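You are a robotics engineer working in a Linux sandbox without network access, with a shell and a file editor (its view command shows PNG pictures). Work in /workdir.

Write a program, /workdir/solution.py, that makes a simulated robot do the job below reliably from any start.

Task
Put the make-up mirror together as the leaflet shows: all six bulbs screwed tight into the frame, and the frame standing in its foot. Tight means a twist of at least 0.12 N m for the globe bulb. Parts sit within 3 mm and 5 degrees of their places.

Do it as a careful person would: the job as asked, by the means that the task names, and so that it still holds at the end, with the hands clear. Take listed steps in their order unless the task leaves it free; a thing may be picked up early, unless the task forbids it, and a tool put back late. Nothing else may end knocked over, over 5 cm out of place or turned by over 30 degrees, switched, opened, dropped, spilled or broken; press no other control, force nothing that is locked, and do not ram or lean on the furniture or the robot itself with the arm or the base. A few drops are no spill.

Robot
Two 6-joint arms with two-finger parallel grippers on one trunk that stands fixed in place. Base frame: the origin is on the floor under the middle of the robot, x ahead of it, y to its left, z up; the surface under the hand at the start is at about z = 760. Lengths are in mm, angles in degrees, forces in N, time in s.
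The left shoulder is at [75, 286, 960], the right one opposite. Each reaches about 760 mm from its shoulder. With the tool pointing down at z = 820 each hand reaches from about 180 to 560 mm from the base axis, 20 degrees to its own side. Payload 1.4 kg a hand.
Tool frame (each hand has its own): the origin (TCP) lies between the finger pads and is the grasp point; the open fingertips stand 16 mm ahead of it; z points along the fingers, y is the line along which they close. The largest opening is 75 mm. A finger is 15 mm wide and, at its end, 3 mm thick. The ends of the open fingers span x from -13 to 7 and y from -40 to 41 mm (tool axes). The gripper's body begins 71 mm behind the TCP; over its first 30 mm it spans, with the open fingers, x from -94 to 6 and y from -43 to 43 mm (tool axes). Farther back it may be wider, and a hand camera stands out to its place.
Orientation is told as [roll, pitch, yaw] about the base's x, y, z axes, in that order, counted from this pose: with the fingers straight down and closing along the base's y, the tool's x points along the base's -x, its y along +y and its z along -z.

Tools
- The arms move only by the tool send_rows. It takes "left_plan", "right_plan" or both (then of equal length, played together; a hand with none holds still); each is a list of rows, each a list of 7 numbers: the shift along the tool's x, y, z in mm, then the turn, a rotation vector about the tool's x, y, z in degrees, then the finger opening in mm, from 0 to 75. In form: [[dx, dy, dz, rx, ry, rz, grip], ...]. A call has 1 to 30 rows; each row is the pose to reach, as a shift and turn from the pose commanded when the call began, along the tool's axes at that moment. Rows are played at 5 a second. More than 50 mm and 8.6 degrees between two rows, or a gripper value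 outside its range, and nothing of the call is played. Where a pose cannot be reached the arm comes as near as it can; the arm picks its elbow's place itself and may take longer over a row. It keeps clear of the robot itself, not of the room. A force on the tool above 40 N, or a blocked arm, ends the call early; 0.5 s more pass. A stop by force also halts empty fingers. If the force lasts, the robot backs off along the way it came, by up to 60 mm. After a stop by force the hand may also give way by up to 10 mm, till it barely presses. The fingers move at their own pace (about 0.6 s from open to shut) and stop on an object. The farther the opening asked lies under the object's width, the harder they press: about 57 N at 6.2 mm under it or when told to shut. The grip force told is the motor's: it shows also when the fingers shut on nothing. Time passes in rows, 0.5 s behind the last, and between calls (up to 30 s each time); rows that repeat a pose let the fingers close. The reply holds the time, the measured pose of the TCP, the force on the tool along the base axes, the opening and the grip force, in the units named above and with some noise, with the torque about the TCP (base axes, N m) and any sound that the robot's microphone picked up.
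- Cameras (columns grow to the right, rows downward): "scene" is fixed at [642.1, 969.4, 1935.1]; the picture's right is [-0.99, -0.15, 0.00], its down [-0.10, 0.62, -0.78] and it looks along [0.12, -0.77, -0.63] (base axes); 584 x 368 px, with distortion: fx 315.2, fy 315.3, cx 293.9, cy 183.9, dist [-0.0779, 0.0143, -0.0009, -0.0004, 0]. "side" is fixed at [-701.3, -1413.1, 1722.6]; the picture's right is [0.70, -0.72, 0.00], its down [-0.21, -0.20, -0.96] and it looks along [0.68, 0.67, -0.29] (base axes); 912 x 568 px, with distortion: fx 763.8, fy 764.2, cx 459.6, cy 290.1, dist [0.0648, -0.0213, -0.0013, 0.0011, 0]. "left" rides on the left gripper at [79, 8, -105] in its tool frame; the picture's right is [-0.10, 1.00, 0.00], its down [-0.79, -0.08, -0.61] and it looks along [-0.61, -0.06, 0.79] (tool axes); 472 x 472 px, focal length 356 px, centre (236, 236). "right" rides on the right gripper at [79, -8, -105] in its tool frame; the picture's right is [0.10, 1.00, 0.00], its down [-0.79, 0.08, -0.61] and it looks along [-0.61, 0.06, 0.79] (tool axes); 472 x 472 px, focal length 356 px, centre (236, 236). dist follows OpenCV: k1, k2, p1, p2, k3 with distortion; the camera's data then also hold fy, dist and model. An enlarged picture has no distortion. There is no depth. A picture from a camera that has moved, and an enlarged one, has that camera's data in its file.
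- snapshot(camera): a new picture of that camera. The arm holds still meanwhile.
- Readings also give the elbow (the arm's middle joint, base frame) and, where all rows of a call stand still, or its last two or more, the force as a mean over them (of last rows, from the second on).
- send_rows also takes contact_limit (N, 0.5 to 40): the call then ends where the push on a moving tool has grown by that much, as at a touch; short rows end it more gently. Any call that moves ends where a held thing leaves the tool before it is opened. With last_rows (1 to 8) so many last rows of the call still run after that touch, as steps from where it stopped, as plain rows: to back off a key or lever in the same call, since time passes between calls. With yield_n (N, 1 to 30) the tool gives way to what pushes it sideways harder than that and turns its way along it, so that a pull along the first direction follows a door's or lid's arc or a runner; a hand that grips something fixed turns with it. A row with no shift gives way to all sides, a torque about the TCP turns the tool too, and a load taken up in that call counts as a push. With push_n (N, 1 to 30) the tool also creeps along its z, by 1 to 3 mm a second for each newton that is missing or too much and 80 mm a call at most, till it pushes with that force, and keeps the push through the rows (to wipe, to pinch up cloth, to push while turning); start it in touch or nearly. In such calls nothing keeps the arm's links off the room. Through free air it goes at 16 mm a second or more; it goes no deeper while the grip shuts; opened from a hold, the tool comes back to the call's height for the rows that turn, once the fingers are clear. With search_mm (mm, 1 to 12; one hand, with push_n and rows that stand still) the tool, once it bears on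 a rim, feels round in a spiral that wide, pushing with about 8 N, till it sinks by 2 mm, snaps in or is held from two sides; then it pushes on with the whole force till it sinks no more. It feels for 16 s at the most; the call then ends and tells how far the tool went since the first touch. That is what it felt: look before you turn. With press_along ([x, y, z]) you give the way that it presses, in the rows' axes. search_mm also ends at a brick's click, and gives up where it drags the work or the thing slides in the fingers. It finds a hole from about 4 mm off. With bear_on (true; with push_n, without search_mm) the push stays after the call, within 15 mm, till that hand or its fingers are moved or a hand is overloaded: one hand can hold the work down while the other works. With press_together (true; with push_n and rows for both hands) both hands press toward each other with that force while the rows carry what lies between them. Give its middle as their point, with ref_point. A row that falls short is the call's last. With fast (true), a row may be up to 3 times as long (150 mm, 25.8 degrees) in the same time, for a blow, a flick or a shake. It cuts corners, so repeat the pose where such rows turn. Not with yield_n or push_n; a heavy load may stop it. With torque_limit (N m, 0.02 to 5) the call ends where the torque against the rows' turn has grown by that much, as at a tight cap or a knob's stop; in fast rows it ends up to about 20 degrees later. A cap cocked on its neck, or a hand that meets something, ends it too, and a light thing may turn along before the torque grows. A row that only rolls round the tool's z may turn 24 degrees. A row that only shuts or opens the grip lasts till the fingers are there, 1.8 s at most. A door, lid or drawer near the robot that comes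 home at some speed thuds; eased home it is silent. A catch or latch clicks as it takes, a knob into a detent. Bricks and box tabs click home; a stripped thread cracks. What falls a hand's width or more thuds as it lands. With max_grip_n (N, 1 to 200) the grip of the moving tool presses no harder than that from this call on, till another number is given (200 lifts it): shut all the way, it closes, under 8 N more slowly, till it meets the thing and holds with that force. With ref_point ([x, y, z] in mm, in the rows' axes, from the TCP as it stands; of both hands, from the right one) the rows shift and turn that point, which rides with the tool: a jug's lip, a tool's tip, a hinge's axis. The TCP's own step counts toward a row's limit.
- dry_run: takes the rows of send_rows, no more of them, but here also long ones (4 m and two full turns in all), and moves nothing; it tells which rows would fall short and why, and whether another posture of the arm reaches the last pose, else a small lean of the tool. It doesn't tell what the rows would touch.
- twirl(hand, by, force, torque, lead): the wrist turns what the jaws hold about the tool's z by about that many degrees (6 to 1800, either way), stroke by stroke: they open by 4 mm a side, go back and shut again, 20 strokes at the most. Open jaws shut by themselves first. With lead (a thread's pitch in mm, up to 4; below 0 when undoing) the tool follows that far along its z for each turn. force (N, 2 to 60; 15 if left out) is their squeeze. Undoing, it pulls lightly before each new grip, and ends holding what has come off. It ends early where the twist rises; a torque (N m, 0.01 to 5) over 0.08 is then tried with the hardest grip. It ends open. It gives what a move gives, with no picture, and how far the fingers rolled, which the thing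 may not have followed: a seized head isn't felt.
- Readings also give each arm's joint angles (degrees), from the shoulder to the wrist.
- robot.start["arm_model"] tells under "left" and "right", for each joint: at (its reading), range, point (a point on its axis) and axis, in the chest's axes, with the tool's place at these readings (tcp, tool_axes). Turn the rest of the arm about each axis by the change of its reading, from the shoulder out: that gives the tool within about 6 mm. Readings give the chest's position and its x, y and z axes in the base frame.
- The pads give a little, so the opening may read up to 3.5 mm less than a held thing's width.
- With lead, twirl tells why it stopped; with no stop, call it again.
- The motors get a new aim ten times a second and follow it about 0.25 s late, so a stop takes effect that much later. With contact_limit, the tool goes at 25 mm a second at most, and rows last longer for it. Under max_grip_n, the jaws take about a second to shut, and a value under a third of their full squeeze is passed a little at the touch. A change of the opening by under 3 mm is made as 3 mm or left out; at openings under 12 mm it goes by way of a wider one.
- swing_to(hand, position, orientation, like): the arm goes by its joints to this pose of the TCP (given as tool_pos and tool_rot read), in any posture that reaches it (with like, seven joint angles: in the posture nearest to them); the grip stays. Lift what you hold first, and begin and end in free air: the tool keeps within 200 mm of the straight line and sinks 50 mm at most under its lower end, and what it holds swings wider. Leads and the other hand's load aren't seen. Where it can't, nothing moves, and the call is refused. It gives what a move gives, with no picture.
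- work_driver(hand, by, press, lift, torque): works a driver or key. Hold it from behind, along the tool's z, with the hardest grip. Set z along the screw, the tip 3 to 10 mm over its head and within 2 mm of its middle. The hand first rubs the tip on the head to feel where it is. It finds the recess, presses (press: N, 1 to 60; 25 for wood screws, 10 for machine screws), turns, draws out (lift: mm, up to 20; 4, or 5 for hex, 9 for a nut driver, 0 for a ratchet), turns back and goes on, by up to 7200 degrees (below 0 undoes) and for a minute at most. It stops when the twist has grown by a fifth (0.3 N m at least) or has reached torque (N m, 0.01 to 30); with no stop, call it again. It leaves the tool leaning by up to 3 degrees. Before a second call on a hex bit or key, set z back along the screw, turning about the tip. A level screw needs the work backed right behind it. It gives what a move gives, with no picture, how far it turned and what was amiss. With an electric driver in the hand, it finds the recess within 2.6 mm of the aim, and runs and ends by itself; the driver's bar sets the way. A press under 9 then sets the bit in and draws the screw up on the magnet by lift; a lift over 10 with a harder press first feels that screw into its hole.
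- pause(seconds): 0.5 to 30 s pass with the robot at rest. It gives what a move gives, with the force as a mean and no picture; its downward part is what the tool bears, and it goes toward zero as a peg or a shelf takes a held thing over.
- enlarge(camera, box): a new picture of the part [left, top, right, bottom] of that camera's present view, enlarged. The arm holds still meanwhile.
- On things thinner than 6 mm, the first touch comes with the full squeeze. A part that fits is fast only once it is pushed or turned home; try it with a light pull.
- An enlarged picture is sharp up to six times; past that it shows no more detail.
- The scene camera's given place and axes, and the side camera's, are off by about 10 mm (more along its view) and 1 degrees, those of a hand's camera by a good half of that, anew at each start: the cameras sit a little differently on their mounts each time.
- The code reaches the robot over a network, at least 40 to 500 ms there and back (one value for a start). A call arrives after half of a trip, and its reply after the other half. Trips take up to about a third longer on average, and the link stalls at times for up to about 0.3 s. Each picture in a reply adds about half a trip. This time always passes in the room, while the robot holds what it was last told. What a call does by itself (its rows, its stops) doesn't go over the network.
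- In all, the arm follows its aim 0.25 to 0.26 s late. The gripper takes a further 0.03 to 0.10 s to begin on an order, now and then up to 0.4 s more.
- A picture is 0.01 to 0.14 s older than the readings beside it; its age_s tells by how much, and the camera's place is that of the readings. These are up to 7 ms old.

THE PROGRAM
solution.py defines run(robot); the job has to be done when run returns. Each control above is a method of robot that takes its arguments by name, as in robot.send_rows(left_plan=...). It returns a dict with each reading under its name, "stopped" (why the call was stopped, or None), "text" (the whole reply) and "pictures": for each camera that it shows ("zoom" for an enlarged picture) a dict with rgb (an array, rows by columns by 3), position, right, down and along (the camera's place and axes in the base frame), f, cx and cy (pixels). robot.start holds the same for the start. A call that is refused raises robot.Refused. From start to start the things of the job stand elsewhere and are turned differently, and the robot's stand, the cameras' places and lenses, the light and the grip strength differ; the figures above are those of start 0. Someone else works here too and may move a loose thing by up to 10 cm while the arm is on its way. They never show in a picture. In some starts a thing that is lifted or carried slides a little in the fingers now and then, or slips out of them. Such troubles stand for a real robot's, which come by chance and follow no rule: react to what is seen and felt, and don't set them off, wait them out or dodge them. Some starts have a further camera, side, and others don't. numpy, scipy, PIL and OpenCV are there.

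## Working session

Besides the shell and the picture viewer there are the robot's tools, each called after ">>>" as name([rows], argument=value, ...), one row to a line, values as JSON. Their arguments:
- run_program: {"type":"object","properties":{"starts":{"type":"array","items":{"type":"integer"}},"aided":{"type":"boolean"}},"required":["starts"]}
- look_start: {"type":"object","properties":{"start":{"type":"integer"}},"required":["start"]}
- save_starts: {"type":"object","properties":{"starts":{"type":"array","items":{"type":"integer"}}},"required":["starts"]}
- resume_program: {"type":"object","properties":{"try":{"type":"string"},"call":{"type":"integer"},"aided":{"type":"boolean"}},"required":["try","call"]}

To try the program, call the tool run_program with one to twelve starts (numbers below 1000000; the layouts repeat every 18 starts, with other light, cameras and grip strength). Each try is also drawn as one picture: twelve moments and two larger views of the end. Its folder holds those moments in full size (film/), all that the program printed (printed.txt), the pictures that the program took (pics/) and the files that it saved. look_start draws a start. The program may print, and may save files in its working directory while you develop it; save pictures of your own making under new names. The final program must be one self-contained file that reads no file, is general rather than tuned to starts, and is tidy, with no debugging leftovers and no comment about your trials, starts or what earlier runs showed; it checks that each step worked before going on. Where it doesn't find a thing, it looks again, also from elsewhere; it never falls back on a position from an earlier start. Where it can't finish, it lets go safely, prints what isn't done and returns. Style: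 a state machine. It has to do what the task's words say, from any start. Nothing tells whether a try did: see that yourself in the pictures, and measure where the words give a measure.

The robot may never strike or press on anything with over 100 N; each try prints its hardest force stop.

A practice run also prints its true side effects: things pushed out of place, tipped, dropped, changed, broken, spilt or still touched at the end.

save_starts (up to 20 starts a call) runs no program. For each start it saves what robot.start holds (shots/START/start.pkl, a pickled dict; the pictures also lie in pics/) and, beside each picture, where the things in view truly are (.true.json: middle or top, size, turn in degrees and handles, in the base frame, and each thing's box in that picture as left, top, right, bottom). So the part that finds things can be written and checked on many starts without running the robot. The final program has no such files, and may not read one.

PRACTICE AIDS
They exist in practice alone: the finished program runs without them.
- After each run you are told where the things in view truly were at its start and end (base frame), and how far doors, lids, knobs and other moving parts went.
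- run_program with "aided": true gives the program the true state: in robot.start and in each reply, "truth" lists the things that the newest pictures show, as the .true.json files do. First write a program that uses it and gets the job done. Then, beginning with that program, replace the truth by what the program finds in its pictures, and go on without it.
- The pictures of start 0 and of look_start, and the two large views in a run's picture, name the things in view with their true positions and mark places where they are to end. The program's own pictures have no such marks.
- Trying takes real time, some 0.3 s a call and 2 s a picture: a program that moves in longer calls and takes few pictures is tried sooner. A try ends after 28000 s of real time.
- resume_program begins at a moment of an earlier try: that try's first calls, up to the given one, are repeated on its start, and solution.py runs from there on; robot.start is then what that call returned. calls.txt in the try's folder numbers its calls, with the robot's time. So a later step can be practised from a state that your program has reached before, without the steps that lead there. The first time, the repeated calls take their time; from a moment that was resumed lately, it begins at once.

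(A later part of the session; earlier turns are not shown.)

```bash
cd /workdir/dev; cat space.py arm.py
```

```text
# ---------------------------------------------------------------- clearance

FINGER = np.array([[-8, 0, 16], [5, 0, 17], [5, 3, 17], [6, 8, -11],
                   [6, 0, -71], [-94, 0, -71], [6, 32, -60], [-94, 8, -71.0]])


@lru_cache
def hand_balls(opening):
    """Balls (x, y, z, radius) that cover the gripper and its camera, in the tool's axes."""
    finger = np.vstack([np.linspace(FINGER[a], FINGER[b], n) for a, b, n in ((0, 5, 12), (2, 3, 4), (3, 6, 5), (0, 6, 6))])
    finger = np.column_stack([finger + [0, opening / 2, 0], np.full(len(finger), 2.0)])
    body = [[x, y, -86, 19] for x in (-80, -44, -8) for y in (-42, -14, 14, 42)]
    rest = [[-44, 0, -125, 38], [-44, 0, -166, 48], [20, 0, -108, 12], [50, 0, -110, 12], [85, 0, -113, 30]]
    return np.vstack([finger, finger * [1, -1, 1, 1], body, rest])


BULB_BALLS = np.array([[0, 0, 0, GLOBE], [0, 0, 17, NECK], [0, 0, 28, 7]])
FRAME_BALLS = np.array([[-4, y, z, 17] for y in range(-75, 76, 25) for z in range(-90, 91, 30)]
                       + [[0, y, z, 8] for y in (-18, 0, 18) for z in (-115, -130, -143)], float)
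SHAPES = {'bulb': BULB_BALLS, 'frame': FRAME_BALLS}


def placed(T, balls):
    return np.column_stack([apply(T, balls[:, :3]), balls[:, 3]])


def fitted_balls(sockets):
    """Balls that cover the bulbs in these sockets, in the frame's axes."""
    return np.array([ball for k in sockets for ball in placed(bulb_pose(SOCKETS[k] - 24 * X, X), BULB_BALLS)]).reshape(-1, 4)


def limb_balls(hand, q):
    """Balls that cover the elbow and forearm, in the base frame."""
    shoulder, elbow, wrist = (T[:3, 3] for T in links(hand, q)[1:4])
    centres = np.vstack([np.linspace(shoulder, elbow, 5)[3:4], np.linspace(elbow, wrist, 6)])
    return np.column_stack([centres, np.full(len(centres), 45.0)])


class Box:
    def __init__(self, T, low, high):
        self.inverse, self.middle, self.half = inv(T), np.add(low, high) / 2, np.subtract(high, low) / 2

    def gap(self, balls):
        d = abs(apply(self.inverse, balls[:, :3]) - self.middle) - self.half
        return (np.linalg.norm(np.maximum(d, 0), axis=1) + np.minimum(d.max(1), 0) - balls[:, 3]).min()


class Balls:
    def __init__(self, balls, margin=0.0):
        self.balls = balls + [0, 0, 0, margin]

    def gap(self, balls):
        return (cdist(balls[:, :3], self.balls[:, :3]) - balls[:, 3:] - self.balls[:, 3]).min()


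def shortest_route(nodes, passable):
    """The shortest chain from the first to the last of these joint readings whose links are passable."""
    cost = cdist(nodes * JOINT_WEIGHT, nodes * JOINT_WEIGHT) + 10
    queue, reached = [(0.0, 0.0, [0])], set()
    while queue:
        _, spent, chain = heapq.heappop(queue)
        i = chain[-1]
        if i in reached or (i and not passable(nodes[chain[-2]], nodes[i])):
            continue
        if i == len(nodes) - 1:
            return nodes[chain[1:]]
        reached.add(i)
        for j in set(range(len(nodes))) - reached:
            heapq.heappush(queue, (spent + cost[i, j] + cost[j, -1], spent + cost[i, j], chain + [j]))
    return None


# ---------------------------------------------------------------- the arms

FRICTION_LAG = np.array([0.2, 0.5, 0.33, 0.25, 0.25, 0.27])   # degrees by which a moving joint trails its aim
JOINT_PLAY = np.array([0.25, 0.2, 0.25, 0.45, 0.45, 0.5])    # a move this long takes up half of that
CAMERA_PLACE, CAMERA_PITCH = np.array([79.0, 0.0, -105.0]), 37.7
CLEARANCE = 20.0
ARM_GAP = 36.0                                               # the robot keeps its arms this far apart


class Trouble(Exception):
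    """A step did not come off."""


class Link:
    """The robot's controls, and the newest readings."""

    def __init__(self, robot):
        self.robot, self.now = robot, dict(robot.start)

    def call(self, name, **arguments):
        try:
            reply = getattr(self.robot, name)(**arguments)
        except self.robot.Refused as refusal:
            raise Trouble(f'{name} was refused: {refusal}') from None
        self.now.update(reply)
        return reply


class Arm:
    """One arm with its hand camera. Poses are true ones: the errors of the readings and the
    joints' friction are made up for."""

    def __init__(self, link, world, hand):
        self.link, self.world, self.hand = link, world, hand
        self.grip = 75.0                     # the opening last commanded
        self.holds, self.held = None, None   # what the hand holds, and its pose in the tool's axes
        self.eye = None                      # the tool's pose in the camera's axes
        self.barred = []                     # joint readings that the robot would not go to
        self.forget_aim()

    def forget_aim(self):
        self.aim = self.goal = self.q        # the joint angles last commanded, and those meant
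        self.sag = np.zeros(6)
        self.way = np.zeros(6)               # the way in which each joint was last driven

    def reading(self, name):
        return self.link.now[f'{self.hand}_{name}']

    @property
    def told(self):
        return pose(Rotation.from_euler('xyz', self.reading('tool_rot'), degrees=True).as_matrix() @ DOWN,
                    self.reading('tool_pos'))

    @property
    def q(self):
        q = joints(self.hand, self.told)
        return np.delete(self.reading('joint angles'), 2) if q is None else q

    @property
    def tool(self):
        return self.world.tool(self.hand, self.q)

    @property
    def camera(self):
        return self.tool @ inv(self.eye)

    @property
    def opening(self):
        return self.reading('opening')

    @property
    def load(self):
        """Balls that cover what the hand holds, in the tool's axes."""
        return placed(self.held, SHAPES[self.holds]) if self.holds else np.zeros((0, 4))

    def azimuth_to(self, point):
        return bearing(point - SHOULDER[self.hand])[0]

    def margin(self, T):
        return joint_margin(self.world.readings(self.hand, T))

    def solve(self, T):
        q = self.world.readings(self.hand, T)
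        if joint_margin(q) < -1:
            raise Trouble(f'the {self.hand} hand cannot reach {T[:3, 3].round()}')
        return q

    def balls(self, q, opening=None):
        """Balls that cover the arm with its load, or with empty fingers at this opening."""
        hand = np.vstack([hand_balls(round(self.opening)), self.load]) if opening is None else hand_balls(round(opening))
        return np.vstack([placed(self.world.tool(self.hand, q), hand), limb_balls(self.hand, q)])

    def gaps(self, q, solids, opening=None):
        balls = self.balls(q, opening)
        return np.array([solid.gap(balls) for solid in solids])

    def room(self, T, solids, opening=None, margin=5.0):
        """The least gap to the solids at the pose T; negative where the pose is out of easy reach."""
        q = self.world.readings(self.hand, T)
        if joint_margin(q) <= margin or any(abs(q - barred).max() < 8 for barred in self.barred):
            return -99.0
        return self.gaps(q, solids, opening).min()

    def play(self, aims, grip=None, **options):
        """Commands these joint angles, a row each; raises Trouble where the arm is stopped."""
        self.grip = self.grip if grip is None else float(grip)
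        for i in range(0, len(aims), 30):
            origin = inv(links(self.hand, self.aim)[-1])
            steps = [origin @ links(self.hand, q)[-1] for q in aims[i:i + 30]]
            plan = [[*map(float, S[:3, 3]), *map(float, rotvec(S[:3, :3])), self.grip] for S in steps]
            reply = self.link.call('send_rows', **{f'{self.hand}_plan': plan}, **options)
            self.aim = aims[i:i + 30][-1]
            if reply['stopped']:
                self.forget_aim()
                raise Trouble(reply['stopped'])
            if 'short by' in reply['text']:
                self.relax()
                if len(aims) > 1:
                    self.barred.append(aims[-1])
                    raise Trouble(f'the {self.hand} arm fell short')

    def relax(self):
        """Makes the present pose the commanded one."""
        self.forget_aim()
        self.link.call('swing_to', hand=self.hand, position=self.reading('tool_pos'), orientation=self.reading('tool_rot'))

    def follow(self, path, hold=3, touching=False, **options):
        """Runs through these joint readings, each aim ahead by its joint's friction. In free air
        the arm's present sag is made up for; while touching, the sag found before stays."""
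        if not touching:
            self.goal, self.sag = self.q, self.aim - self.q - self.way * FRICTION_LAG
        aims = []
        for q in path:
            self.way = np.clip(self.way + (q - self.goal) / JOINT_PLAY, -1, 1)
            self.goal = q
            aims.append(q + self.sag + self.way * FRICTION_LAG)
        self.play(aims + aims[-1:] * hold, **options)

    def through(self, poses, step=30.0, turn=6.0, touching=False, **options):
        """Moves the TCP along straight lines through these poses."""
        corners = [self.world.tool(self.hand, self.goal if touching else self.q), *poses]
        path = [self.solve(T) for A, B in zip(corners, corners[1:]) for T in between(A, B, step, turn)]
        self.follow(path, touching=touching, **options)

    def line(self, T, step=30.0, turn=6.0, **options):
        self.through([T], step, turn, **options)

    def evenly(self, a, b, step, turn):
        """Joint readings from a to b, with all joints turning evenly."""
        poses = [links(self.hand, q)[-1] for q in np.linspace(a, b, 7)]
        d = np.array([difference(A, B) for A, B in zip(poses[1:], poses)])
        n = int(6.3 * max(np.linalg.norm(d[:, 3:], axis=1).max() / step, np.linalg.norm(d[:, :3], axis=1).max() / turn)) + 1
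        return list(np.linspace(a, b, n + 1)[1:])

    def travel(self, T, solids, step=32.0, turn=6.5):
        """Moves to the pose T by a way that keeps clear of the solids."""
        a, b = self.q, self.solve(T)
        need = np.minimum(CLEARANCE, np.minimum(self.gaps(a, solids), self.gaps(b, solids)) - 3)

        def clear(q):
            return (self.gaps(q, solids) >= need).all()

        def passable(p, q):
            return all(map(clear, self.evenly(p, q, 14, 5)))

        route = [b]
        if not passable(a, b):
            ends = [links(self.hand, q)[-1] for q in np.linspace(a, b, 5)]
            asides = product(ends, (0, -60, -140), (0, 60, 140, 240))
            stops = [joints(self.hand, shifted(E, (back, 0, up))) for E, back, up in asides if back or up]
            route = shortest_route(np.array([a, *[q for q in stops if joint_margin(q) > 4 and clear(q)], b]), passable)
            if route is None:
                raise Trouble(f'the {self.hand} arm finds no free way')
        self.follow([q for p, r in zip([a, *route], route) for q in self.evenly(p, r, step, turn)])
        self.world.drift(self.hand, 0.15)

    def settle(self, T, point=(0, 0, 0), within=0.8, tries=5):
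        """Corrects until a point of the tool is where the pose T puts it."""
        for _ in range(tries):
            if (np.linalg.norm(apply(T, point) - apply(self.tool, point)) < within
                    and np.linalg.norm(difference(T, self.tool)[:3]) < 1.5):
                return
            self.follow(list(self.q + np.outer((0.25, 0.5, 0.7), self.solve(T) - self.q)), hold=2)

    def shut(self, force):
        self.play([self.aim], 0, max_grip_n=force)

    def open(self, opening):
        self.holds = None
        self.play([self.aim], opening)
        self.relax()

    def viewpoints(self, target, azimuth, elevation, distance, aside):
        """Tool poses from which the camera shows the target so many degrees aside of the fingers,
        those that are nearest to the wished line of sight first."""
        level = np.cos(np.radians(elevation))
        changes = sorted(product(range(-60, 61, 10), range(-32, 33, 8), (1, 1.15, 0.85, 1.35), range(-50, 51, 25)),
                         key=lambda c: (c[0] * (0.2 + level)) ** 2 + c[1] ** 2 + (90 * c[2] - 90) ** 2 + (0.4 * c[3]) ** 2)
        for turn, rise, stretch, spin in changes:
            sight = heading(azimuth + turn, elevation + rise)
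            R = rot(sight, spin) @ tilted(azimuth + turn, 90 + elevation + rise - CAMERA_PITCH + aside)
            yield pose(R, target - sight * distance * stretch - R @ CAMERA_PLACE)

    def view(self):
        view = View(self.link.call('snapshot', camera=self.hand)['pictures'][self.hand])
        if self.eye is None:
            self.eye = fit_fingers(view, self.opening, inv(view.told) @ self.told).C
        self.hide_hand(view, self.eye)
        return view

    def zoom(self, view, point, size):
        """An enlarged picture of a square, size mm wide, round a point that the view shows."""
        P = apply(inv(self.camera), point)
        half = int(np.clip(view.f * size / P[2] / 2, 40, 200))
        middle = np.clip(view.project(P), half, view.size - half).astype(int)
        box = [int(edge) for edge in (*(middle - half), *(middle + half))]
        enlarged = View(self.link.call('enlarge', camera=self.hand, box=box)['pictures']['zoom'])
        self.hide_hand(enlarged, self.eye)
        return enlarged

    def hide_hand(self, view, C, sides=(1, -1)):
        """Marks where this hand, at the pose C in a camera's axes, covers that camera's picture."""
        for side in sides:
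            finger = (FINGER + [0, self.opening / 2, 0]) * [1, side, 1]
            view.hide(apply(C, finger[:6]))
            view.hide(apply(C, finger[[0, 3, 4, 5, 6, 7]]))
        view.hide(apply(C, [[x, y, z] for x in (-94, 4) for y in (-70, 70) for z in (-62, -75)]))
```

```bash
cd /workdir/dev; cat job.py
```

```text
# ---------------------------------------------------------------- handling the bulbs

CARRY_GRIP, TURN_GRIP = 15.0, 6.0
TIGHT_GRIPS = (11, 13, 15, 16, 17, 18, 19, 20, 21, 22)     # the fingers slip on the globe before the foot lifts
TIGHT_RISES = np.linspace(0.22, 0.14, len(TIGHT_GRIPS))    # N m over the twist of a bulb that turns freely
TIGHT_STROKE = 40                       # degrees
THREAD_START, SEATED = 30.3, 23.2       # how far a globe's middle is out of the socket's mouth
PUSHED, LEAN = 27.5, 2.6                # the globe's aim at the thread's start, and how far that tips the frame back
CLOSE_UP = dict(degrees=0.5, fewest=20)   # a view of a small part of the frame tells little of how it is turned


class Handler(Planner):
    """The moves that the states are made of."""

    drift = np.zeros(3)      # how far a globe seems to shift, by the left arm's errors, for each degree of roll

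    def look_again(self, arm, B):
        """Inspects a loose bulb anew and returns its present pose."""
        self.park(self.other(arm))
        seen = self.inspect(arm, B[:3, 3])
        if seen is None:
            raise Trouble('a bulb is no longer where it lay')
        self.loose = [seen if known is B else known for known in self.loose]
        return seen

    def pick(self, arm, B, T):
        """Takes up the bulb at the pose B, with the tool at about T."""
        arm.grip, middle, held = BULB_OPENING, B[:3, 3], inv(T) @ B
        self.travel(arm, T @ APPROACH)
        if arm.room(T, self.furniture() + self.mirror() + self.strays(B), BULB_OPENING, -9) < 2:
            arm.grip = BULB_OPENING - 5
        arm.barred.append(arm.solve(T))         # a grasp that fails is not tried again
        for back, step, across in ((16, 10, 16), (0, 4, 6)):
            seen = self.globe(arm, middle, across)
            ray = unit(seen - arm.camera[:3, 3])
            middle = seen - 0.4 * ray * (ray @ (seen - middle))
            T = shifted(T, middle - apply(T, held[:3, 3]))
            arm.line(T @ pose(p=-back * Z), step)
        if arm.reading('ft_force')[2] > 9 and np.linalg.norm(arm.tool[:3, 3] - T[:3, 3]) > 3:
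            raise Trouble('a finger has come down on something')
        arm.settle(T, within=1.2, tries=2)
        self.grip_globe(arm, CARRY_GRIP)
        arm.barred.pop()
        arm.holds, arm.held = 'bulb', held
        self.loose = [known for known in self.loose if known is not B]
        arm.line(shifted(T, 50 * Z), 14)
        self.check_hold(arm)

    def grip_globe(self, arm, force):
        arm.shut(force)
        if not 28 < arm.opening < 37:
            raise Trouble('the fingers missed the globe')

    def check_hold(self, arm, view=None):
        """Finds the globe between the fingers anew."""
        middle = self.globe(arm, apply(arm.tool, arm.held[:3, 3]), 9, view)
        arm.held = pose(arm.held[:3, :3], apply(inv(arm.tool), middle))

    def put_down(self, arm, place, T):
        """Lays the held bulb at the pose place, with the tool at about T."""
        self.travel(arm, shifted(T, 35 * Z))
        view = arm.view()
        self.glance(arm, view)
        self.check_hold(arm, view)
        T = shifted(T, place[:3, 3] - apply(T, arm.held[:3, 3]))
        arm.line(shifted(T, 8 * Z), 6)
        arm.settle(shifted(T, 8 * Z), within=1.2, tries=2)
        arm.line(shifted(T, -3 * Z), 2, touching=True)
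        arm.open(BULB_OPENING)
        self.loose.append(place)
        arm.line(arm.tool @ APPROACH, 12)
        self.look_again(arm, place)

    def watch(self, socket, held):
        """Sets the right camera to see a socket from the side, past the left hand."""
        first, last = self.stroke_range(socket, held)
        poses = [self.facing(self.on_axis(socket, out), roll, held) for out in (22, 75) for roll in (first, (first + last) / 2, last)]
        sweep = [self.left.balls(q) for q in (self.world.readings('left', T) for T in poses) if q is not None]
        body = Balls(placed(poses[0], hand_balls(46)[hand_balls(46)[:, 2] < -35]), 10)
        bulbs = [Balls(placed(self.mark('frame'), fitted_balls([k])), 6) for k in self.fitted - {socket}]
        aside = 15 - SOCKETS[socket][2] / 14       # keeps most of the frame in the picture
        self.right.grip = 75.0
        view = self.look_at(self.right, self.on_axis(socket, 14), 330, 64, -15, aside=aside,
                            shunned=[Balls(np.vstack(sweep), ARM_GAP + 20)], blockers=[body, *bulbs])
        self.confirm(self.right, view, 'frame')

    def side_view(self, socket, out):
        """An enlarged picture from the right camera of a socket and a globe that is about so far
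        out of it, and that camera's pose in the frame's axes."""
        arm, view = self.right, self.right.view()
        fit = self.match(arm, view, 'frame')
        if not fit:
            raise Trouble('the frame is not where it was')
        zoom = arm.zoom(view, self.on_axis(socket, out / 2 + 3), 105)
        views = [self.covered(arm, each, 'frame') for each in (view, zoom)]
        C = refine(views, PLATE, fit.C, (4, 3, 2, 2), (2, 4), inv(arm.camera) @ self.mark('frame')).C
        hand = inv(arm.camera) @ self.left.tool
        self.left.hide_hand(zoom, hand, [np.sign(inv(hand)[1, 3])])
        return zoom, inv(C)

    def depth(self, socket):
        """How far the globe of the bulb in a socket is out of the mouth; nan where it does not show."""
        zoom, camera = self.side_view(socket, 26)
        middle = find_bulb(zoom, inv(camera) @ bulb_pose(SOCKETS[socket] - 26 * X, X), 7, 3)
        if middle is None:
            return np.nan
        ray = camera[:3, :3] @ middle
        return np.linalg.lstsq(np.column_stack([ray, X]), SOCKETS[socket] - camera[:3, 3], rcond=None)[0][1]

    def roll_shift(self, socket, first, last):
        """How far a socket seems to shift, by the left arm's errors, from the first roll to the last."""
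        arm, sights = self.left, []
        for roll in (last, first):
            arm.line(self.facing(self.on_axis(socket, 50), roll, arm.held), 15)
            self.world.drift('left', 0.3)
            view = arm.view()
            fit = self.confirm(arm, view, 'frame', pixels=30, **CLOSE_UP)
            sights.append((arm.q, apply(inv(arm.eye) @ fit.C, SOCKETS[socket])))
            self.check_hold(arm, view)
        return np.subtract(*[apply(self.world.tool('left', q), mouth) for q, mouth in sights])

    def see_bulb(self, socket, with_axis=False):
        """The held bulb's pose in the frame's axes, from both hand cameras; corrects its pose in the hand."""
        arm, view = self.left, self.left.view()
        self.check_hold(arm, view)
        zoom, camera = self.side_view(socket, np.linalg.norm((arm.tool @ arm.held)[:3, 3] - self.on_axis(socket, 0)))
        F = self.right.camera @ inv(camera)
        middle = find_bulb(zoom, inv(self.right.camera) @ arm.tool @ arm.held, 9, 8)
        if middle is None:
            raise Trouble('the bulb is not to be seen before its socket')
        fit, eye = self.match(arm, view, 'frame', F, 18, **CLOSE_UP), inv(F) @ arm.camera
        if fit and np.linalg.norm(apply(inv(fit.C) - eye, apply(arm.eye, HELD))) < 8:
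            eye = inv(fit.C)
        to_tool = (inv(arm.tool) @ F)[:3, :3]
        seen = crossing([eye, camera], [apply(arm.eye, arm.held[:3, 3]), middle])
        axis = to_tool.T @ arm.held[:3, 2]
        if with_axis:
            axis = side_axis(zoom, camera, bulb_pose(apply(camera, middle), axis))
        elif seen[0] > MOUTH_X - THREAD_END - 0.4:      # the mouth holds the cap
            axis = unit(axis + 1.5 * unit(SOCKETS[socket] - seen))
        arm.held = bulb_pose(apply(inv(eye @ arm.eye), seen), to_tool @ axis)
        if abs(arm.held[1, 2]) > 0.25 or not 14 < np.degrees(np.arctan2(-arm.held[0, 2], arm.held[2, 2])) < 45:
            raise Trouble('the bulb sits askew in the fingers')
        return bulb_pose(seen, axis)

    def line_up(self, socket, roll, with_axis):
        """Brings the cap's tip just before the socket's mouth. Returns the left arm's error there."""
        arm, error = self.left, np.zeros(3)
        stem = CAP_END * self.leaning(LEAN)[:3, 0]
        arm.line(self.facing(self.on_axis(socket, 14) - stem, roll, arm.held, LEAN), 4, 3)
        for k in range(4):
            B = self.see_bulb(socket, with_axis and k == 0)
            error = apply(arm.tool, arm.held[:3, 3]) - apply(self.mark('frame'), B[:3, 3])
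            if k and np.linalg.norm((apply(B, CAP_END * Z) - SOCKETS[socket])[1:]) < 1.5:
                break
            T = self.facing(self.on_axis(socket, 5) - stem + error, roll, arm.held, LEAN)
            arm.line(T, 4, 3)
            arm.settle(T, apply(arm.held, CAP_END * Z), 1.0, 3)
        return error

    def feel_in(self, socket, roll, error):
        """Presses the cap into the mouth and circles it there. Returns the left arm's error, corrected,
        when the cap is in up to its thread, or None."""
        arm, middle, tip = self.left, self.left.held[:3, 3], np.zeros(3)
        for radius in (0, 2, 3, 2, 3):
            point, held = self.on_axis(socket, PUSHED, LEAN) + error, pose(arm.held[:3, :3], middle)
            way = [point, *[point + radius * heading(90, a) for a in range(0, 361, 45) if radius]]
            if np.linalg.norm(tip[1:]) > 3.5:       # the tip is on the rim: it is set in anew
                way = [point - 10 * self.mark('frame')[:3, 0]]
            arm.through([self.facing(p, roll, held, LEAN) for p in [*way, point]], 2, touching=True)
            tip = apply(self.see_bulb(socket), CAP_END * Z) - SOCKETS[socket]
            error = error - self.mark('frame')[:3, 1:3] @ tip[1:]
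            if tip[0] > CAP_END - THREAD_START and np.linalg.norm(tip[1:]) < 3.5:
                arm.held = pose(arm.held[:3, :3], middle)
                return error
        return None

    def stays_in(self, socket):
        """Whether the left camera sees the held bulb still in the socket."""
        arm, view = self.left, self.left.view()
        self.check_hold(arm, view)
        fit = self.match(self.right, self.right.view(), 'frame')
        fit = fit and self.match(arm, view, 'frame', self.right.camera @ fit.C, 24, **CLOSE_UP)
        if not fit:
            raise Trouble('the frame is not to be seen behind the bulb')
        return (SOCKETS[socket] - apply(inv(fit.C) @ arm.eye, arm.held[:3, 3]))[0] < THREAD_START + 2.3

    def roll(self, rolls, points, held, lean=0, **options):
        """Rolls the left hand about the axis of a bulb whose globe goes from the first point to the second."""
        n = int(abs(rolls[1] - rolls[0]) / 6.2) + 2
        poses = [self.facing(point, roll, held, lean) for point, roll in zip(np.linspace(*points, n), np.linspace(*rolls, n))]
        self.left.follow([self.left.solve(T) for T in poses[1:]], **options)

    def wind_back(self, first, last):
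        """Rolls the open left hand back round a bulb in its socket. Returns the places that the
        globe seems to have at the first and at the last roll."""
        arm, inward = self.left, self.mark('frame')[:3, 0]
        end = self.globe(arm, apply(arm.tool, HELD), 13)
        self.roll((last, first), (end, end - self.drift * (last - first)), slanted())
        start = self.globe(arm, apply(arm.tool, HELD), 10)
        self.drift = (end - start - inward * (inward @ (end - start))) / (last - first)
        arm.settle(self.facing(start, first, slanted()), HELD, 0.8, 2)
        return start, start + (self.drift + 0.018 * inward) * (last - first)

    def stroke(self, rolls, points, grip):
        """Grips the globe, turns it and lets it go. Returns the twist read at the stroke's end."""
        self.grip_globe(self.left, grip)
        self.roll(rolls, points, slanted(), touching=True)
        twist = -self.mark('frame')[:3, 0] @ self.left.reading('moment')
        self.left.open(ROLL_OPENING)
        return twist

    def back_off(self, arm):
        """Draws a hand back out of what it is close to."""
        if arm.gaps(arm.q, self.furniture() + self.mirror() + self.strays()).min() < 12:
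            ways = [arm.tool @ APPROACH, shifted(arm.tool, 50 * Z)]
            if arm.holds == 'bulb':
                ways = [shifted(arm.tool, -45 * (arm.tool @ arm.held)[:3, 2]), *ways]
            elif arm.holds == 'frame':
                ways = ways[1:]
            arm.line(max(ways, key=lambda T: min(arm.room(T, self.solids(arm), margin=0), 12)), 10)


# ---------------------------------------------------------------- the job

COLLAR_GRASP = pose(tilted(0, 70), (-10.3, -68, 0)) @ pose(p=(1.5, 0, -15.5))   # the tool in the frame's axes
COLLAR = pose(p=(-14.5, -68, 0))
TONGUE_CORNER = pose(p=(5.4, -25, TONGUE_END))
SLOT_DEPTH = 24.5
ORDER = (1, 3, 5, 0, 2, 4)            # the right column first, each from the bottom up
TRAY_PLACES = [(465, 210), (380, 300), (560, 120), (560, 300), (380, 120)]
MOST_TROUBLES, MOST_MOVES = 9, 30


class Job(Handler):
    """The state machine: a state is a method that does one step and returns the next state."""

    def __init__(self, robot):
        super().__init__(robot)
        self.tight = set()
        self.twists = {socket: [] for socket in ORDER}
        self.arm = self.bulb = self.limit = self.socket = None     # what the next state works on
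        self.trail = []                                            # the frame's poses since it left its rests
        self.seat = None                                           # the tool's pose at which the held bulb may have caught
        self.troubles = self.moves = self.misses = 0

    def run(self, state):
        while state:
            try:
                state = state()
            except Trouble as trouble:
                print(f'{state.__name__}: {trouble}')
                self.troubles += 1
                state = self.recover if self.troubles < MOST_TROUBLES else self.give_up

    def around(self, name, offset):
        """Places at which to look for a thing that belongs at this offset on the board."""
        usual = apply(self.board, offset)
        first = self.mark(name)[:3, 3] if name in self.world.nominal else usual
        return [first, usual + (-70, 70, 0), usual + (-70, -70, 0), usual]

    def survey(self):
        for arm in (self.left, self.right):
            if arm.eye is None:
                arm.view()
            self.park(arm)
        if 'tray' not in self.world.nominal:
            self.discover(self.left, 'tray', TRAY_PLACES)
        self.discover(self.left, 'tray', self.around('tray', (0, 230, 0)))
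        if self.standing:
            self.find_standing()
        else:
            self.discover(self.left, 'foot', self.around('foot', (60, 0, 0)))
            self.park(self.left)
            self.discover(self.right, 'foot', self.around('foot', (60, 0, 0)))
            self.discover(self.right, 'frame', self.around('frame', (0, -250, 0)))
        self.scan()
        return self.choose

    def find_standing(self):
        """Finds the standing mirror anew, and whether the socket last worked on holds a bulb."""
< truncated lines 284-336 >
...  B = self.look_again(self.arm, self.bulb)
        move = self.best_move(self.arm, B, self.limit)
        if move:
            _, grasp, place, release = move
            self.pick(self.arm, B, grasp)
            self.put_down(self.arm, place, release)
        return self.choose

    def take_frame(self):
        arm = self.right
        self.park(self.left)
        for azimuth in (25, -35):
            self.confirm(arm, self.look_at(arm, self.mark('frame')[:3, 3], 310, azimuth, -62), 'frame')
        arm.grip = 38.0
        self.travel(arm, shifted(self.mark('frame') @ COLLAR_GRASP, 70 * Z))
        for height, step in ((20, 15), (0, 6)):
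            self.confirm(arm, arm.view(), 'frame')
            arm.line(shifted(self.mark('frame') @ COLLAR_GRASP, height * Z), step)
        T = self.mark('frame') @ COLLAR_GRASP
        arm.settle(T, within=1, tries=2)
        arm.line(shifted(T, -2.5 * Z), 2, touching=True)
        arm.shut(200)
        if not 19 < arm.opening < 26:
            raise Trouble('the fingers missed the collar')
        arm.holds, arm.held, self.trail = 'frame', inv(COLLAR_GRASP), [self.mark('frame')]
        halfway = pose(rot(Y, -50) @ LYING, apply(self.board, (-20, -250, 176))) @ pose(p=(15, 68, 0))
        for F in (shifted(self.mark('frame'), 55 * Z), halfway, pose(p=apply(self.board, (45, -150, 216)))):
            self.trail.append(F)
            self.carry(F)
            if not self.holds_firmly():
                raise Trouble('the frame has slid in the fingers')
        return self.stand_frame

    def carry(self, F):
        self.travel(self.right, F @ inv(self.right.held), step=20, turn=4)
        self.check_frame_hold()

    def check_frame_hold(self):
        """Finds the frame's pose in the right hand anew, also where it has swung round the collar."""
        arm, view, best = self.right, self.right.view(), None
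        for spin, swing in product((0, 14, -14, 28, -28), (0, 15, -15, 30, -30, 45, -45, 60)):
            if best and best.share > 0.52 or not 19 < arm.opening < 26:
                break
            turned = arm.held @ COLLAR @ nudge([spin, swing, 0, 0, 0, 0]) @ inv(COLLAR)
            fit = self.match(arm, view, 'frame', arm.tool @ turned)
            best = max(best, fit, key=lambda fit: fit.share * fit.count if fit else 0)
        if not best:
            raise Trouble('the frame is not to be seen in the fingers')
        arm.held = inv(arm.eye) @ best.C

    def holds_firmly(self):
        slip = difference(COLLAR_GRASP @ self.right.held @ COLLAR, COLLAR)
        return np.linalg.norm(slip[:3]) < 12 and slip[3] < 5.5 and abs(slip[5]) < 6

    def watch_slot(self):
        """Sets the left camera to see the slot, and returns the foot's pose in that camera's axes."""
        arm = self.left
        final = self.mark('foot') @ STANDING
        shunned = [Balls(placed(shifted(final, up * Z), FRAME_BALLS), 15) for up in (0, 55)]
        shunned += [Balls(self.right.balls(self.right.solve(shifted(final @ COLLAR_GRASP, up * Z))), ARM_GAP) for up in (0, 55)]
        view = self.look_at(arm, apply(self.mark('foot'), (0, 0, 50)), 350, -55, -27, shunned)
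        fit = self.confirm(arm, view, 'foot')
        views = [view, arm.zoom(view, apply(self.mark('foot'), (0, 0, 30)), 180)]
        return refine([self.covered(arm, each, 'foot') for each in views], FOOT, fit.C, (4, 3, 2, 2)).C

    def see_tongue(self, foot):
        """Corrects the frame's pose in the right hand by what the left camera sees of it and the
        foot. Returns the frame's pose in the foot's axes."""
        arm, view = self.left, self.left.view()
        views = [view, arm.zoom(view, apply(self.mark('foot'), (0, 0, 45)), 180)]
        fit = self.match(arm, view, 'frame', self.right.tool @ self.right.held)
        now = refine([self.covered(arm, each, 'foot') for each in views], FOOT, foot, (8, 5, 3, 2), (0.5, 10))
        if not fit or now.share < 0.3:
            raise Trouble('the tongue is not to be seen over the slot')
        if np.linalg.norm(now.C[:3, 3] - foot[:3, 3]) > 2.5:
            foot[:] = now.C
        return inv(foot) @ refine([self.covered(arm, each, 'frame') for each in views], FRAME, fit.C, (4, 3, 2, 2)).C

    def stand_frame(self):
        """Sets one corner of the tongue into the slot, feels it home, and lowers the frame."""
        arm = self.right
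        foot = self.watch_slot()

        def at(x, y, height, pitch, roll):
            corner = pose(rot(Y, pitch) @ rot(X, roll), (x + 5.4, y - 25, FOOT_HEIGHT + height))
            return self.mark('foot') @ corner @ inv(TONGUE_CORNER) @ inv(arm.held)

        self.travel(arm, at(-4, 7, 30, 8, 6), step=20, turn=4)
        for height in (14, 5):
            arm.held = inv(arm.tool) @ self.mark('foot') @ self.see_tongue(foot)
            arm.line(at(-4, 7, height, 8, 6), 4, 2)
            arm.settle(at(-4, 7, height, 8, 6), (arm.held @ TONGUE_CORNER)[:3, 3], 1.5, 3)
        x, y = (self.see_tongue(foot) @ TONGUE_CORNER)[:2, 3] + (-5.4, 25)
        if abs(x + 4) > 4 or abs(y - 7) > 6:
            raise Trouble('the tongue is not over the slot')
        feel = [(-5, 7, -9, 8, 6), (1, 7, -9, 8, 6), (0, 7, -11, 1, 6), (0, -4, -11, 0, 6), (0, -4, -14, 0, 0), (0, 0, -16, 0, 0)]
        arm.through([at(*point) for point in feel], 2, 1, touching=True)
        if self.see_tongue(foot)[2, 3] > STANDING[2, 3] + SLOT_DEPTH - 2.5:
            raise Trouble('the tongue did not find the slot')
        self.lower_frame(foot)
        arm.open(40)
        self.standing = True
        self.world.place('frame', self.mark('foot') @ STANDING, [2, 2, 1, 4, 4, 1])
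        arm.line(arm.tool @ APPROACH, 10)
        self.park(arm)
        self.check_standing()
        return self.choose

    def lower_frame(self, foot):
        """Rocks the frame down its slot, and takes the strain off the arm between the pushes."""
        arm = self.right
        for _ in range(5):
            F = self.see_tongue(foot)
            if F[2, 3] < STANDING[2, 3] + 2:
                return
            arm.relax()
            mouth = inv(arm.tool) @ self.mark('foot') @ pose(p=(0, 0, FOOT_HEIGHT))
            upright, way = -rotvec(F[:3, :3]) * [1, 1, 0], min(F[2, 3] - STANDING[2, 3], 10)
            rocking = [(0, -1.5, 0.3), (1, 0, 0.5), (0, 1, 0.7), (-1, 0, 0.9), (0, -1.5, 1), (0, 0, 1)]
            arm.through([arm.tool @ mouth @ nudge([*upright + (roll, pitch, 0), 0, 0, -way * part]) @ inv(mouth)
                         for roll, pitch, part in rocking], 3, 1, touching=True)

    def check_standing(self):
        """Makes sure that the frame stands all the way down in its foot; returns the picture."""
        arm = self.left
        view = self.look_at(arm, apply(self.mark('foot'), (0, 0, 60)), 440, -30, -25)
        frame, foot = self.confirm(arm, view, 'frame').C, self.confirm(arm, view, 'foot', degrees=1).C
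        mouth = FOOT_HEIGHT * Z
        aside = np.cross(unit(apply(foot, mouth)), apply(frame @ inv(STANDING), mouth))
        if np.linalg.norm(aside) > 3 or np.linalg.norm(difference(frame, foot)[:3]) > 5:
            raise Trouble('the frame does not sit right in its foot')
        return view

    def fetch(self):
        B = self.look_again(self.left, self.bulb)
        T = screwing_grasp(self.left, B, self.finished() + self.strays(B))
        if T is None:
            return self.choose
        self.pick(self.left, B, T)
        self.misses = 0
        self.watch(self.socket, self.left.held)
        _, last = self.stroke_range(self.socket, self.left.held)
        self.travel(self.left, self.facing(self.on_axis(self.socket, 75), last, self.left.held))
        return self.start_bulb

    def start_bulb(self):
        """Sets the held bulb into its socket and gives it the first turn."""
        arm, socket = self.left, self.socket
        first, last = self.stroke_range(socket, arm.held)
        shift = self.roll_shift(socket, first, last)
        error = self.line_up(socket, first, with_axis=not self.misses)
        self.seat = self.facing(self.on_axis(socket, PUSHED + 1) + error, first, arm.held)
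        error = self.feel_in(socket, first, error)
        if error is not None:
            start = self.on_axis(socket, PUSHED, LEAN) + error
            self.roll((first, last), (start, start + shift), arm.held, LEAN, touching=True)
            self.seat = self.facing(self.on_axis(socket, PUSHED + 1) + error + shift, last, arm.held)
        return self.try_bulb

    def try_bulb(self):
        """Tries the bulb with a light pull. Lets it go where its thread has caught, else draws it out."""
        arm, socket, outward = self.left, self.socket, -self.mark('frame')[:3, 0]
        seat, self.seat, arm.holds = self.seat, None, None
        self.fitted.add(socket)
        for pull in (10, 22):
            arm.line(shifted(seat, pull * outward), 2, touching=True)
            if self.stays_in(socket):
                arm.line(seat, 2, touching=True)
                arm.open(ROLL_OPENING)
                self.confirm(self.right, self.right.view(), 'frame')
                return self.screw
        arm.holds = 'bulb'
        self.fitted.remove(socket)
        self.confirm(self.right, self.right.view(), 'frame')
        self.misses += 1
        if self.misses > 2:
            raise Trouble('the thread does not catch')
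        return self.start_bulb

    def screw(self):
        """Turns the bulb stroke by stroke till it is seated."""
        arm, socket, held = self.left, self.socket, slanted()
        rolls = first, last = self.stroke_range(socket, held)
        end = self.on_axis(socket, 27)
        if np.linalg.norm(apply(arm.tool, HELD) - end) > 25:
            self.watch(socket, held)
            arm.grip = ROLL_OPENING
            self.travel(arm, self.facing(self.on_axis(socket, 85), last, held))
            view = arm.view()
            self.confirm(arm, view, 'frame', pixels=30, **CLOSE_UP)
            end = self.globe(arm, self.on_axis(socket, 27), 10, view)
        arm.line(self.facing(self.globe(arm, end, 12), last, held), 8, 3)
        self.drift, twists, grip, out = np.zeros(3), self.twists[socket], TURN_GRIP, np.inf
        for stroke in range(int(2000 / (last - first))):
            points = self.wind_back(*rolls)
            if stroke % 3 == 0 or not out > SEATED + 2:
                before, out = out, self.depth(socket)
                if out < SEATED or out > before - 0.2:
                    grip = min(grip + 2.5, TIGHT_GRIPS[1])
            twists.append(self.stroke(rolls, points, grip))
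            if out < SEATED or out < SEATED + 2 and min(twists[-3:]) > np.median(twists[:7]) + TIGHT_RISES[-1]:
                return self.tighten
        raise Trouble('the bulb does not get down to its seat')

    def tighten(self):
        """Gives the seated bulb short strokes, with a firmer and firmer grip, till it takes the twist."""
        arm, socket = self.left, self.socket
        last = self.stroke_range(socket, slanted())[1]
        rolls, twists = (last - TIGHT_STROKE, last), []
        for grip, rise in zip(TIGHT_GRIPS, TIGHT_RISES):
            twists.append(self.stroke(rolls, self.wind_back(*rolls), grip))
            if max(twists) > np.median(self.twists[socket][:7]) + rise:
                self.tight.add(socket)
                arm.line(shifted(arm.tool, -55 * self.mark('frame')[:3, 0]), 12)
                return self.choose
        raise Trouble('the bulb does not get tight')

    def check(self):
        """Makes sure that the mirror stands with all its bulbs, and takes the hands away."""
        self.park(self.right)
        view = self.check_standing()
        for socket in ORDER:
            near = apply(inv(self.left.camera), self.on_axis(socket, 23))
            if view and find_globe(view, near, 6, 10) is None:
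                view = None
            if not view and not self.shows_bulb(socket):
                self.tight.discard(socket)
                self.fitted.discard(socket)
                raise Trouble('a bulb is missing from the frame')
        self.park(self.left)
        print('The mirror stands in its foot, with all six bulbs tight.')

    def free_hands(self):
        """Opens the fingers that hold nothing, takes the strain off the arms, and draws them back."""
        for arm in (self.left, self.right):
            if not arm.holds or arm.opening < 15 or self.seat is not None:
                arm.open(max(arm.opening, BULB_OPENING))
            elif arm.holds == 'bulb':
                arm.relax()
            self.back_off(arm)
        self.seat = None

    def recover(self):
        if self.seat is not None and self.left.opening > 15:
            return self.try_bulb
        self.free_hands()
        if self.right.holds == 'frame':
            self.check_frame_hold()
            if self.holds_firmly() and len(self.trail) == 4:
                self.carry(self.trail[-1])
                self.discover(self.left, 'foot', self.around('foot', (60, 0, 0)))
                return self.stand_frame
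        self.lay_frame_back()
        self.lay_bulbs_down()
        return self.survey

    def lay_bulbs_down(self):
        for arm in (self.left, self.right):
            if arm.holds == 'bulb':
                solids = self.furniture() + self.mirror() + self.strays()
                for held, (_, place) in product((arm.held, slanted()), self.resting_places()):
                    release = setting_down(arm, held, place, solids)
                    if release is not None:
                        self.put_down(arm, place, release)
                        break

    def lay_frame_back(self):
        arm = self.right
        if arm.holds == 'frame':
            self.park(self.left)
            for F in self.trail[-2:0:-1]:
                self.carry(self.in_reach(F))
                self.trail.pop()
            for height in (30, 10, -4):
                self.check_frame_hold()
                arm.line(self.in_reach(shifted(self.trail[0], height * Z)) @ inv(arm.held), 5, 3)
            arm.open(40)
            self.back_off(arm)

    def in_reach(self, F):
        """The pose F of the held frame, turned in its plane as far as the wrist needs it."""
        turned = [F @ pose(rot(X, turn)) for turn in sorted(range(-40, 41, 5), key=abs)]
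        return next((T for T in turned if self.right.margin(T @ inv(self.right.held)) > 4), F)

    def give_up(self):
        for step in (self.free_hands, self.lay_bulbs_down, self.lay_frame_back, self.free_hands):
            try:
                step()
            except Trouble as trouble:
                print(f'{step.__name__}: {trouble}')
        if not self.standing:
            print('Not done: the frame does not stand in its foot.')
        print(f'Not done: {len(SOCKETS) - len(self.tight)} bulbs are not screwed tight, and the mirror is unchecked.')


def run(robot):
    job = Job(robot)
    job.run(job.survey)
```

```bash
cd /workdir/dev; cat plan.py world.py; cat t47.py
```

```text
# ---------------------------------------------------------------- choosing grasps

HELD = np.array([-3.0, 0.0, 7.0])     # where a globe sits between the fingers
SLANT = 28.0                          # degrees between the fingers and the axis of a bulb that is screwed
BULB_OPENING, ROLL_OPENING = 46.0, 54.0
APPROACH = pose(p=(0, 0, -55))
HOLES = [(x, y, TRAY_TOP + 15) for x in (35, -35) for y in (-65, 0, 65)]   # globes that rest on the tray's holes
HANDOVER = [(x, y, GLOBE) for x in (-85, -35) for y in (85, 30, -25)]
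UNREADY = 50.0
IN_THE_SLOT = np.array([0, 0, -137.0])   # the point of the frame about which it rocks


def slanted(slant=SLANT):
    """The pose, in the tool's axes, of a bulb that is held for screwing."""
    return pose(rot(Y, -slant), HELD)


def grasp_room(arm, T, solids):
    """The least gap on the way into the grasp T and up out of it."""
    room = arm.room(T, solids, BULB_OPENING) if T[2, 2] < -0.4 else -99.0
    for way, spare in ((T @ pose(p=-15 * Z), 0), (T @ APPROACH, 6), (shifted(T, 50 * Z), 6)):
        if room > -9:
            room = min(room, arm.room(way, solids, BULB_OPENING) - spare)
    return room


def screwing_grasp(arm, B, solids):
    """A tool pose that takes the bulb as it has to be held for screwing, or None."""
    for gap, slant, spin in product((0, -3), (SLANT, 32, 24, 36), (0, -20, 20, -45, 45, -90, 90, -135, 135, 180)):
        T = B @ pose(rot(Z, spin)) @ inv(slanted(slant))
        if grasp_room(arm, T, solids) > gap:
            return T
    return None


def any_grasps(arm, B, solids):
    """Pairs of a rating and a tool pose that takes the bulb by its globe, the best first."""
    grasps = []
    for yaw, tilt, lean, deep in product(range(-135, 136, 15), (-15, 0, 15, 30, 45), (0, -25, 25), (7, 11)):
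        R = tilted(yaw, tilt) @ rot(X, lean)
        skew = abs(R[:, 1] @ B[:3, 2])
        if skew < 0.55:
            T = pose(R, B[:3, 3] - R @ (-2, 0, deep))
            room = grasp_room(arm, T, solids)
            if room > -8:
                grasps.append((min(room, 4) - abs(tilt - 15) / 40 - abs(lean) / 20 - 3 * skew - (deep - 7) / 2, T))
    return sorted(grasps, key=lambda grasp: -grasp[0])


def setting_down(arm, held, B, solids):
    """The most upright tool pose that gives the held bulb the pose B and keeps clear, or None."""
    poses = sorted((B @ pose(rot(Z, spin)) @ inv(held) for spin in range(0, 360, 20)), key=lambda T: T[2, 2])
    return next((T for T in poses[:3] if grasp_room(arm, T, solids) > 0), None)


class Planner(Bench):
    """Chooses how the bulbs are laid out, and how the left hand turns them."""

    def finished(self):
        """The furniture, and the mirror as it will stand."""
        return self.furniture() + self.mirror(self.mark('foot') @ STANDING, range(len(SOCKETS)))

    def awkwardness(self, B, solids):
        """Under UNREADY where a bulb lies out of the way and can be taken for screwing."""
        azimuth, elevation = bearing(B[:3, 2])
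        cost = abs(azimuth + 10) / 15 + abs(elevation + 16) / 10 + np.linalg.norm(B[:3, 3] - self.mark('tray')[:3, 3]) / 40
        aside = abs(apply(inv(self.mark('foot')), B[:3, 3])[1]) > 155
        return cost if aside and screwing_grasp(self.left, B, solids) is not None else cost + UNREADY

    def resting_places(self, but=None):
        """Pairs of an awkwardness and a free pose for a bulb, the least awkward first."""
        others, places = self.strays(but), []
        solids, near = self.finished() + others, self.mirror() + others
        middles = [*apply(self.mark('tray'), HOLES), *apply(self.board, HANDOVER)]
        for middle, azimuth, elevation in product(middles, range(-100, 81, 15), (-16, 18)):
            B = bulb_pose(middle, heading(azimuth, elevation))
            if all(solid.gap(placed(B, BULB_BALLS)) > 9 for solid in near):
                astray = [moved(B, np.array([0, 0, turn, 0, 0, 0])) for turn in (-9, 9)]
                places.append((max(self.awkwardness(each, solids) for each in astray), B))
        return sorted(places, key=lambda place: place[0])

    def best_move(self, arm, B, limit):
        """A rating, grasp, place and release for laying a bulb less awkwardly than limit; or None."""
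        solids = self.furniture() + self.mirror() + self.strays(B)
        grasps = any_grasps(arm, B, solids)
        places = [place for place in self.resting_places(B) if place[0] < limit - 1] if grasps else []
        moves = []
        for rating, T in grasps[:40]:
            if moves and rating < max(move[0] for move in moves):
                break
            for cost, place in places:
                release = setting_down(arm, inv(T) @ B, place, solids)
                if release is not None:
                    moves.append((rating - 0.3 * min(cost, 12) - 6 * (1 + release[2, 2]), T, place, release))
                    break
        return max(moves, key=lambda move: move[0], default=None)

    def urgency(self, B):
        """Low for a bulb that is hemmed in by the tray or the foot, but not by other bulbs."""
        globe = np.array([[*B[:3, 3], GLOBE]])
        fixed, movable = ([solid.gap(globe) for solid in solids] for solids in (self.furniture()[-1:] + self.mirror(), self.strays(B)))
        return min(30, *fixed) - 1.5 * min([25, *movable])

    def leaning(self, lean):
        """The frame's pose when it is tipped back in its slot by so many degrees."""
        return self.mark('frame') @ pose(rot(Y, lean), IN_THE_SLOT) @ pose(p=-IN_THE_SLOT)

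    def on_axis(self, socket, out, lean=0):
        """The point on a socket's axis so far out of its mouth."""
        return apply(self.leaning(lean), SOCKETS[socket] - out * X)

    def facing(self, point, roll, held, lean=0):
        """The tool's pose that has the held bulb's globe at the point, and its axis square to the frame."""
        axis = held[:3, 2]
        across = unit(Y - axis * axis[1])
        return (pose(self.leaning(lean)[:3, :3] @ rot(X, roll) @ rot(Y, 90), point)
                @ inv(pose(np.column_stack([np.cross(across, axis), across, axis]), held[:3, 3])))

    def stroke_range(self, socket, held):
        """The rolls about a socket's axis between which the left hand turns a bulb."""
        solids = self.furniture() + self.mirror(fitted=self.fitted - {socket}) + self.strays()

        def free(roll):
            for out in (18, 45):
                T = self.facing(self.on_axis(socket, out), roll, held)
                q = self.world.readings('left', T)
                if self.left.room(T, solids, ROLL_OPENING) < 2 or q[4] > 156 or q[2] < 36:
                    return False
            return True

        rolls = {roll for roll in range(-85, 61, 5) if free(roll)}
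        for span in range(85, 29, -5):
            starts = [roll for roll in rolls if rolls >= set(range(roll, roll + span + 1, 5))]
            if starts:
                start = min(starts, key=lambda roll: abs(roll + 70))
                return start, start + span
        raise Trouble('the left hand has no room to turn the bulb')


# ---------------------------------------------------------------- where things are

class World:
    """A Kalman filter over the errors of both arms' readings and the poses of the landmarks."""

    ARM_SPREAD = np.repeat([2.5, 2.5, 1.0, 8.0, 0.6, 0.8], 3)   # joints, shoulder turn and shift, tool turn and shift
    ARMS = {'left': slice(0, 18), 'right': slice(18, 36)}
    MARKS = {'foot': slice(36, 42), 'frame': slice(42, 48), 'tray': slice(48, 54)}

    def __init__(self):
        self.x = np.zeros(54)
        self.P = np.diag(np.concatenate([self.ARM_SPREAD, self.ARM_SPREAD, np.ones(18)]) ** 2)
        self.nominal = {}

    def _errors(self, hand, x):
        a = (self.x if x is None else x)[self.ARMS[hand]]
        return a[:6], pose(p=SHOULDER[hand]) @ nudge(a[6:12]) @ pose(p=-SHOULDER[hand]), nudge(a[12:])

    def tool(self, hand, q, x=None):
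        """The true pose of the tool at the joint readings q."""
        offsets, base, tip = self._errors(hand, x)
        return base @ links(hand, q + offsets)[-1] @ tip

    def readings(self, hand, T):
        """The joint readings at which the tool truly has the pose T, or None."""
        offsets, base, tip = self._errors(hand, None)
        q = joints(hand, inv(base) @ T @ inv(tip))
        return None if q is None else q - offsets

    def place(self, name, T, spread):
        """Starts a landmark anew at about this pose."""
        s = self.MARKS[name]
        self.nominal[name], self.x[s], self.P[s], self.P[:, s] = T, 0, 0, 0
        self.P[s, s] = np.diag(np.square(spread))

    def loosen(self, name, spread):
        """Allows that a landmark has moved by about so much."""
        s = self.MARKS[name]
        self.P[s, s] += np.diag(np.square(spread))

    def drift(self, hand, degrees):
        """Allows that an arm's errors have changed with its posture."""
        joint = np.r_[self.ARMS[hand]][:6]
        self.P[joint, joint] += degrees ** 2

    def mark(self, name, x=None):
        return moved(self.nominal[name], (self.x if x is None else x)[self.MARKS[name]])

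    def observe(self, hand, q, eye, name, fit, gate=6.0):
        """Takes in a landmark's pose as a hand camera saw it, unless it is more than gate
        standard deviations off; returns that distance."""
        def miss(x):
            return difference(fit.C, eye @ inv(self.tool(hand, q, x)) @ self.mark(name, x))

        lever = np.eye(6)
        lever[3:, :3] = np.radians(np.cross(np.eye(3), fit.C[:3, 3] - eye[:3, 3]).T)
        noise = 2 * fit.covariance + lever @ np.diag(np.repeat([0.12, 0.4], 3) ** 2) @ lever.T
        x = self.x
        for _ in range(3):
            r, H = miss(x), np.zeros((6, len(x)))
            for i in np.r_[self.ARMS[hand], self.MARKS[name]]:
                H[:, i] = (r - miss(x + 0.01 * np.eye(len(x))[i])) / 0.01
            r = r + H @ (x - self.x)
            weight = np.linalg.inv(H @ self.P @ H.T + noise)
            gain = self.P @ H.T @ weight
            x = self.x + gain @ r
        distance = float(np.sqrt(r @ weight @ r))
        if distance < gate:
            self.x, self.P = x, self.P - gain @ H @ self.P
            self.P = (self.P + self.P.T) / 2
        return distance
from lib import *
j=replay('51_35',263); j.loose=[]
print(j.mark('frame')[:3,3],j.board[:3,3])
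for socket in ORDER:
  for slant in (28,36):
    held=slanted(slant); solids=j.furniture()+j.mirror(); s=''
    for roll in range(-85,61,5):
        c='.'
        for out in (18,45):
            T=j.facing(j.on_axis(socket,out),roll,held); q=j.world.readings('left',T)
            if q is None: c='U'
            elif joint_margin(q)<=5: c=str(np.argmin(np.minimum(q-JOINT_LOW,JOINT_HIGH-q))+1) if q[2]>30 else 'E'
            elif q[4]>156: c='w'
            elif q[2]<36: c='e'
            else:
                g=j.left.gaps(q,solids,ROLL_OPENING)
                if g.min()<2: c='ABCDEFGHIJKL'[g.argmin()].lower() if 0 else 'BSTbrltfFGC'[g.argmin()]
        s+=c
    print(socket,slant,s)
```

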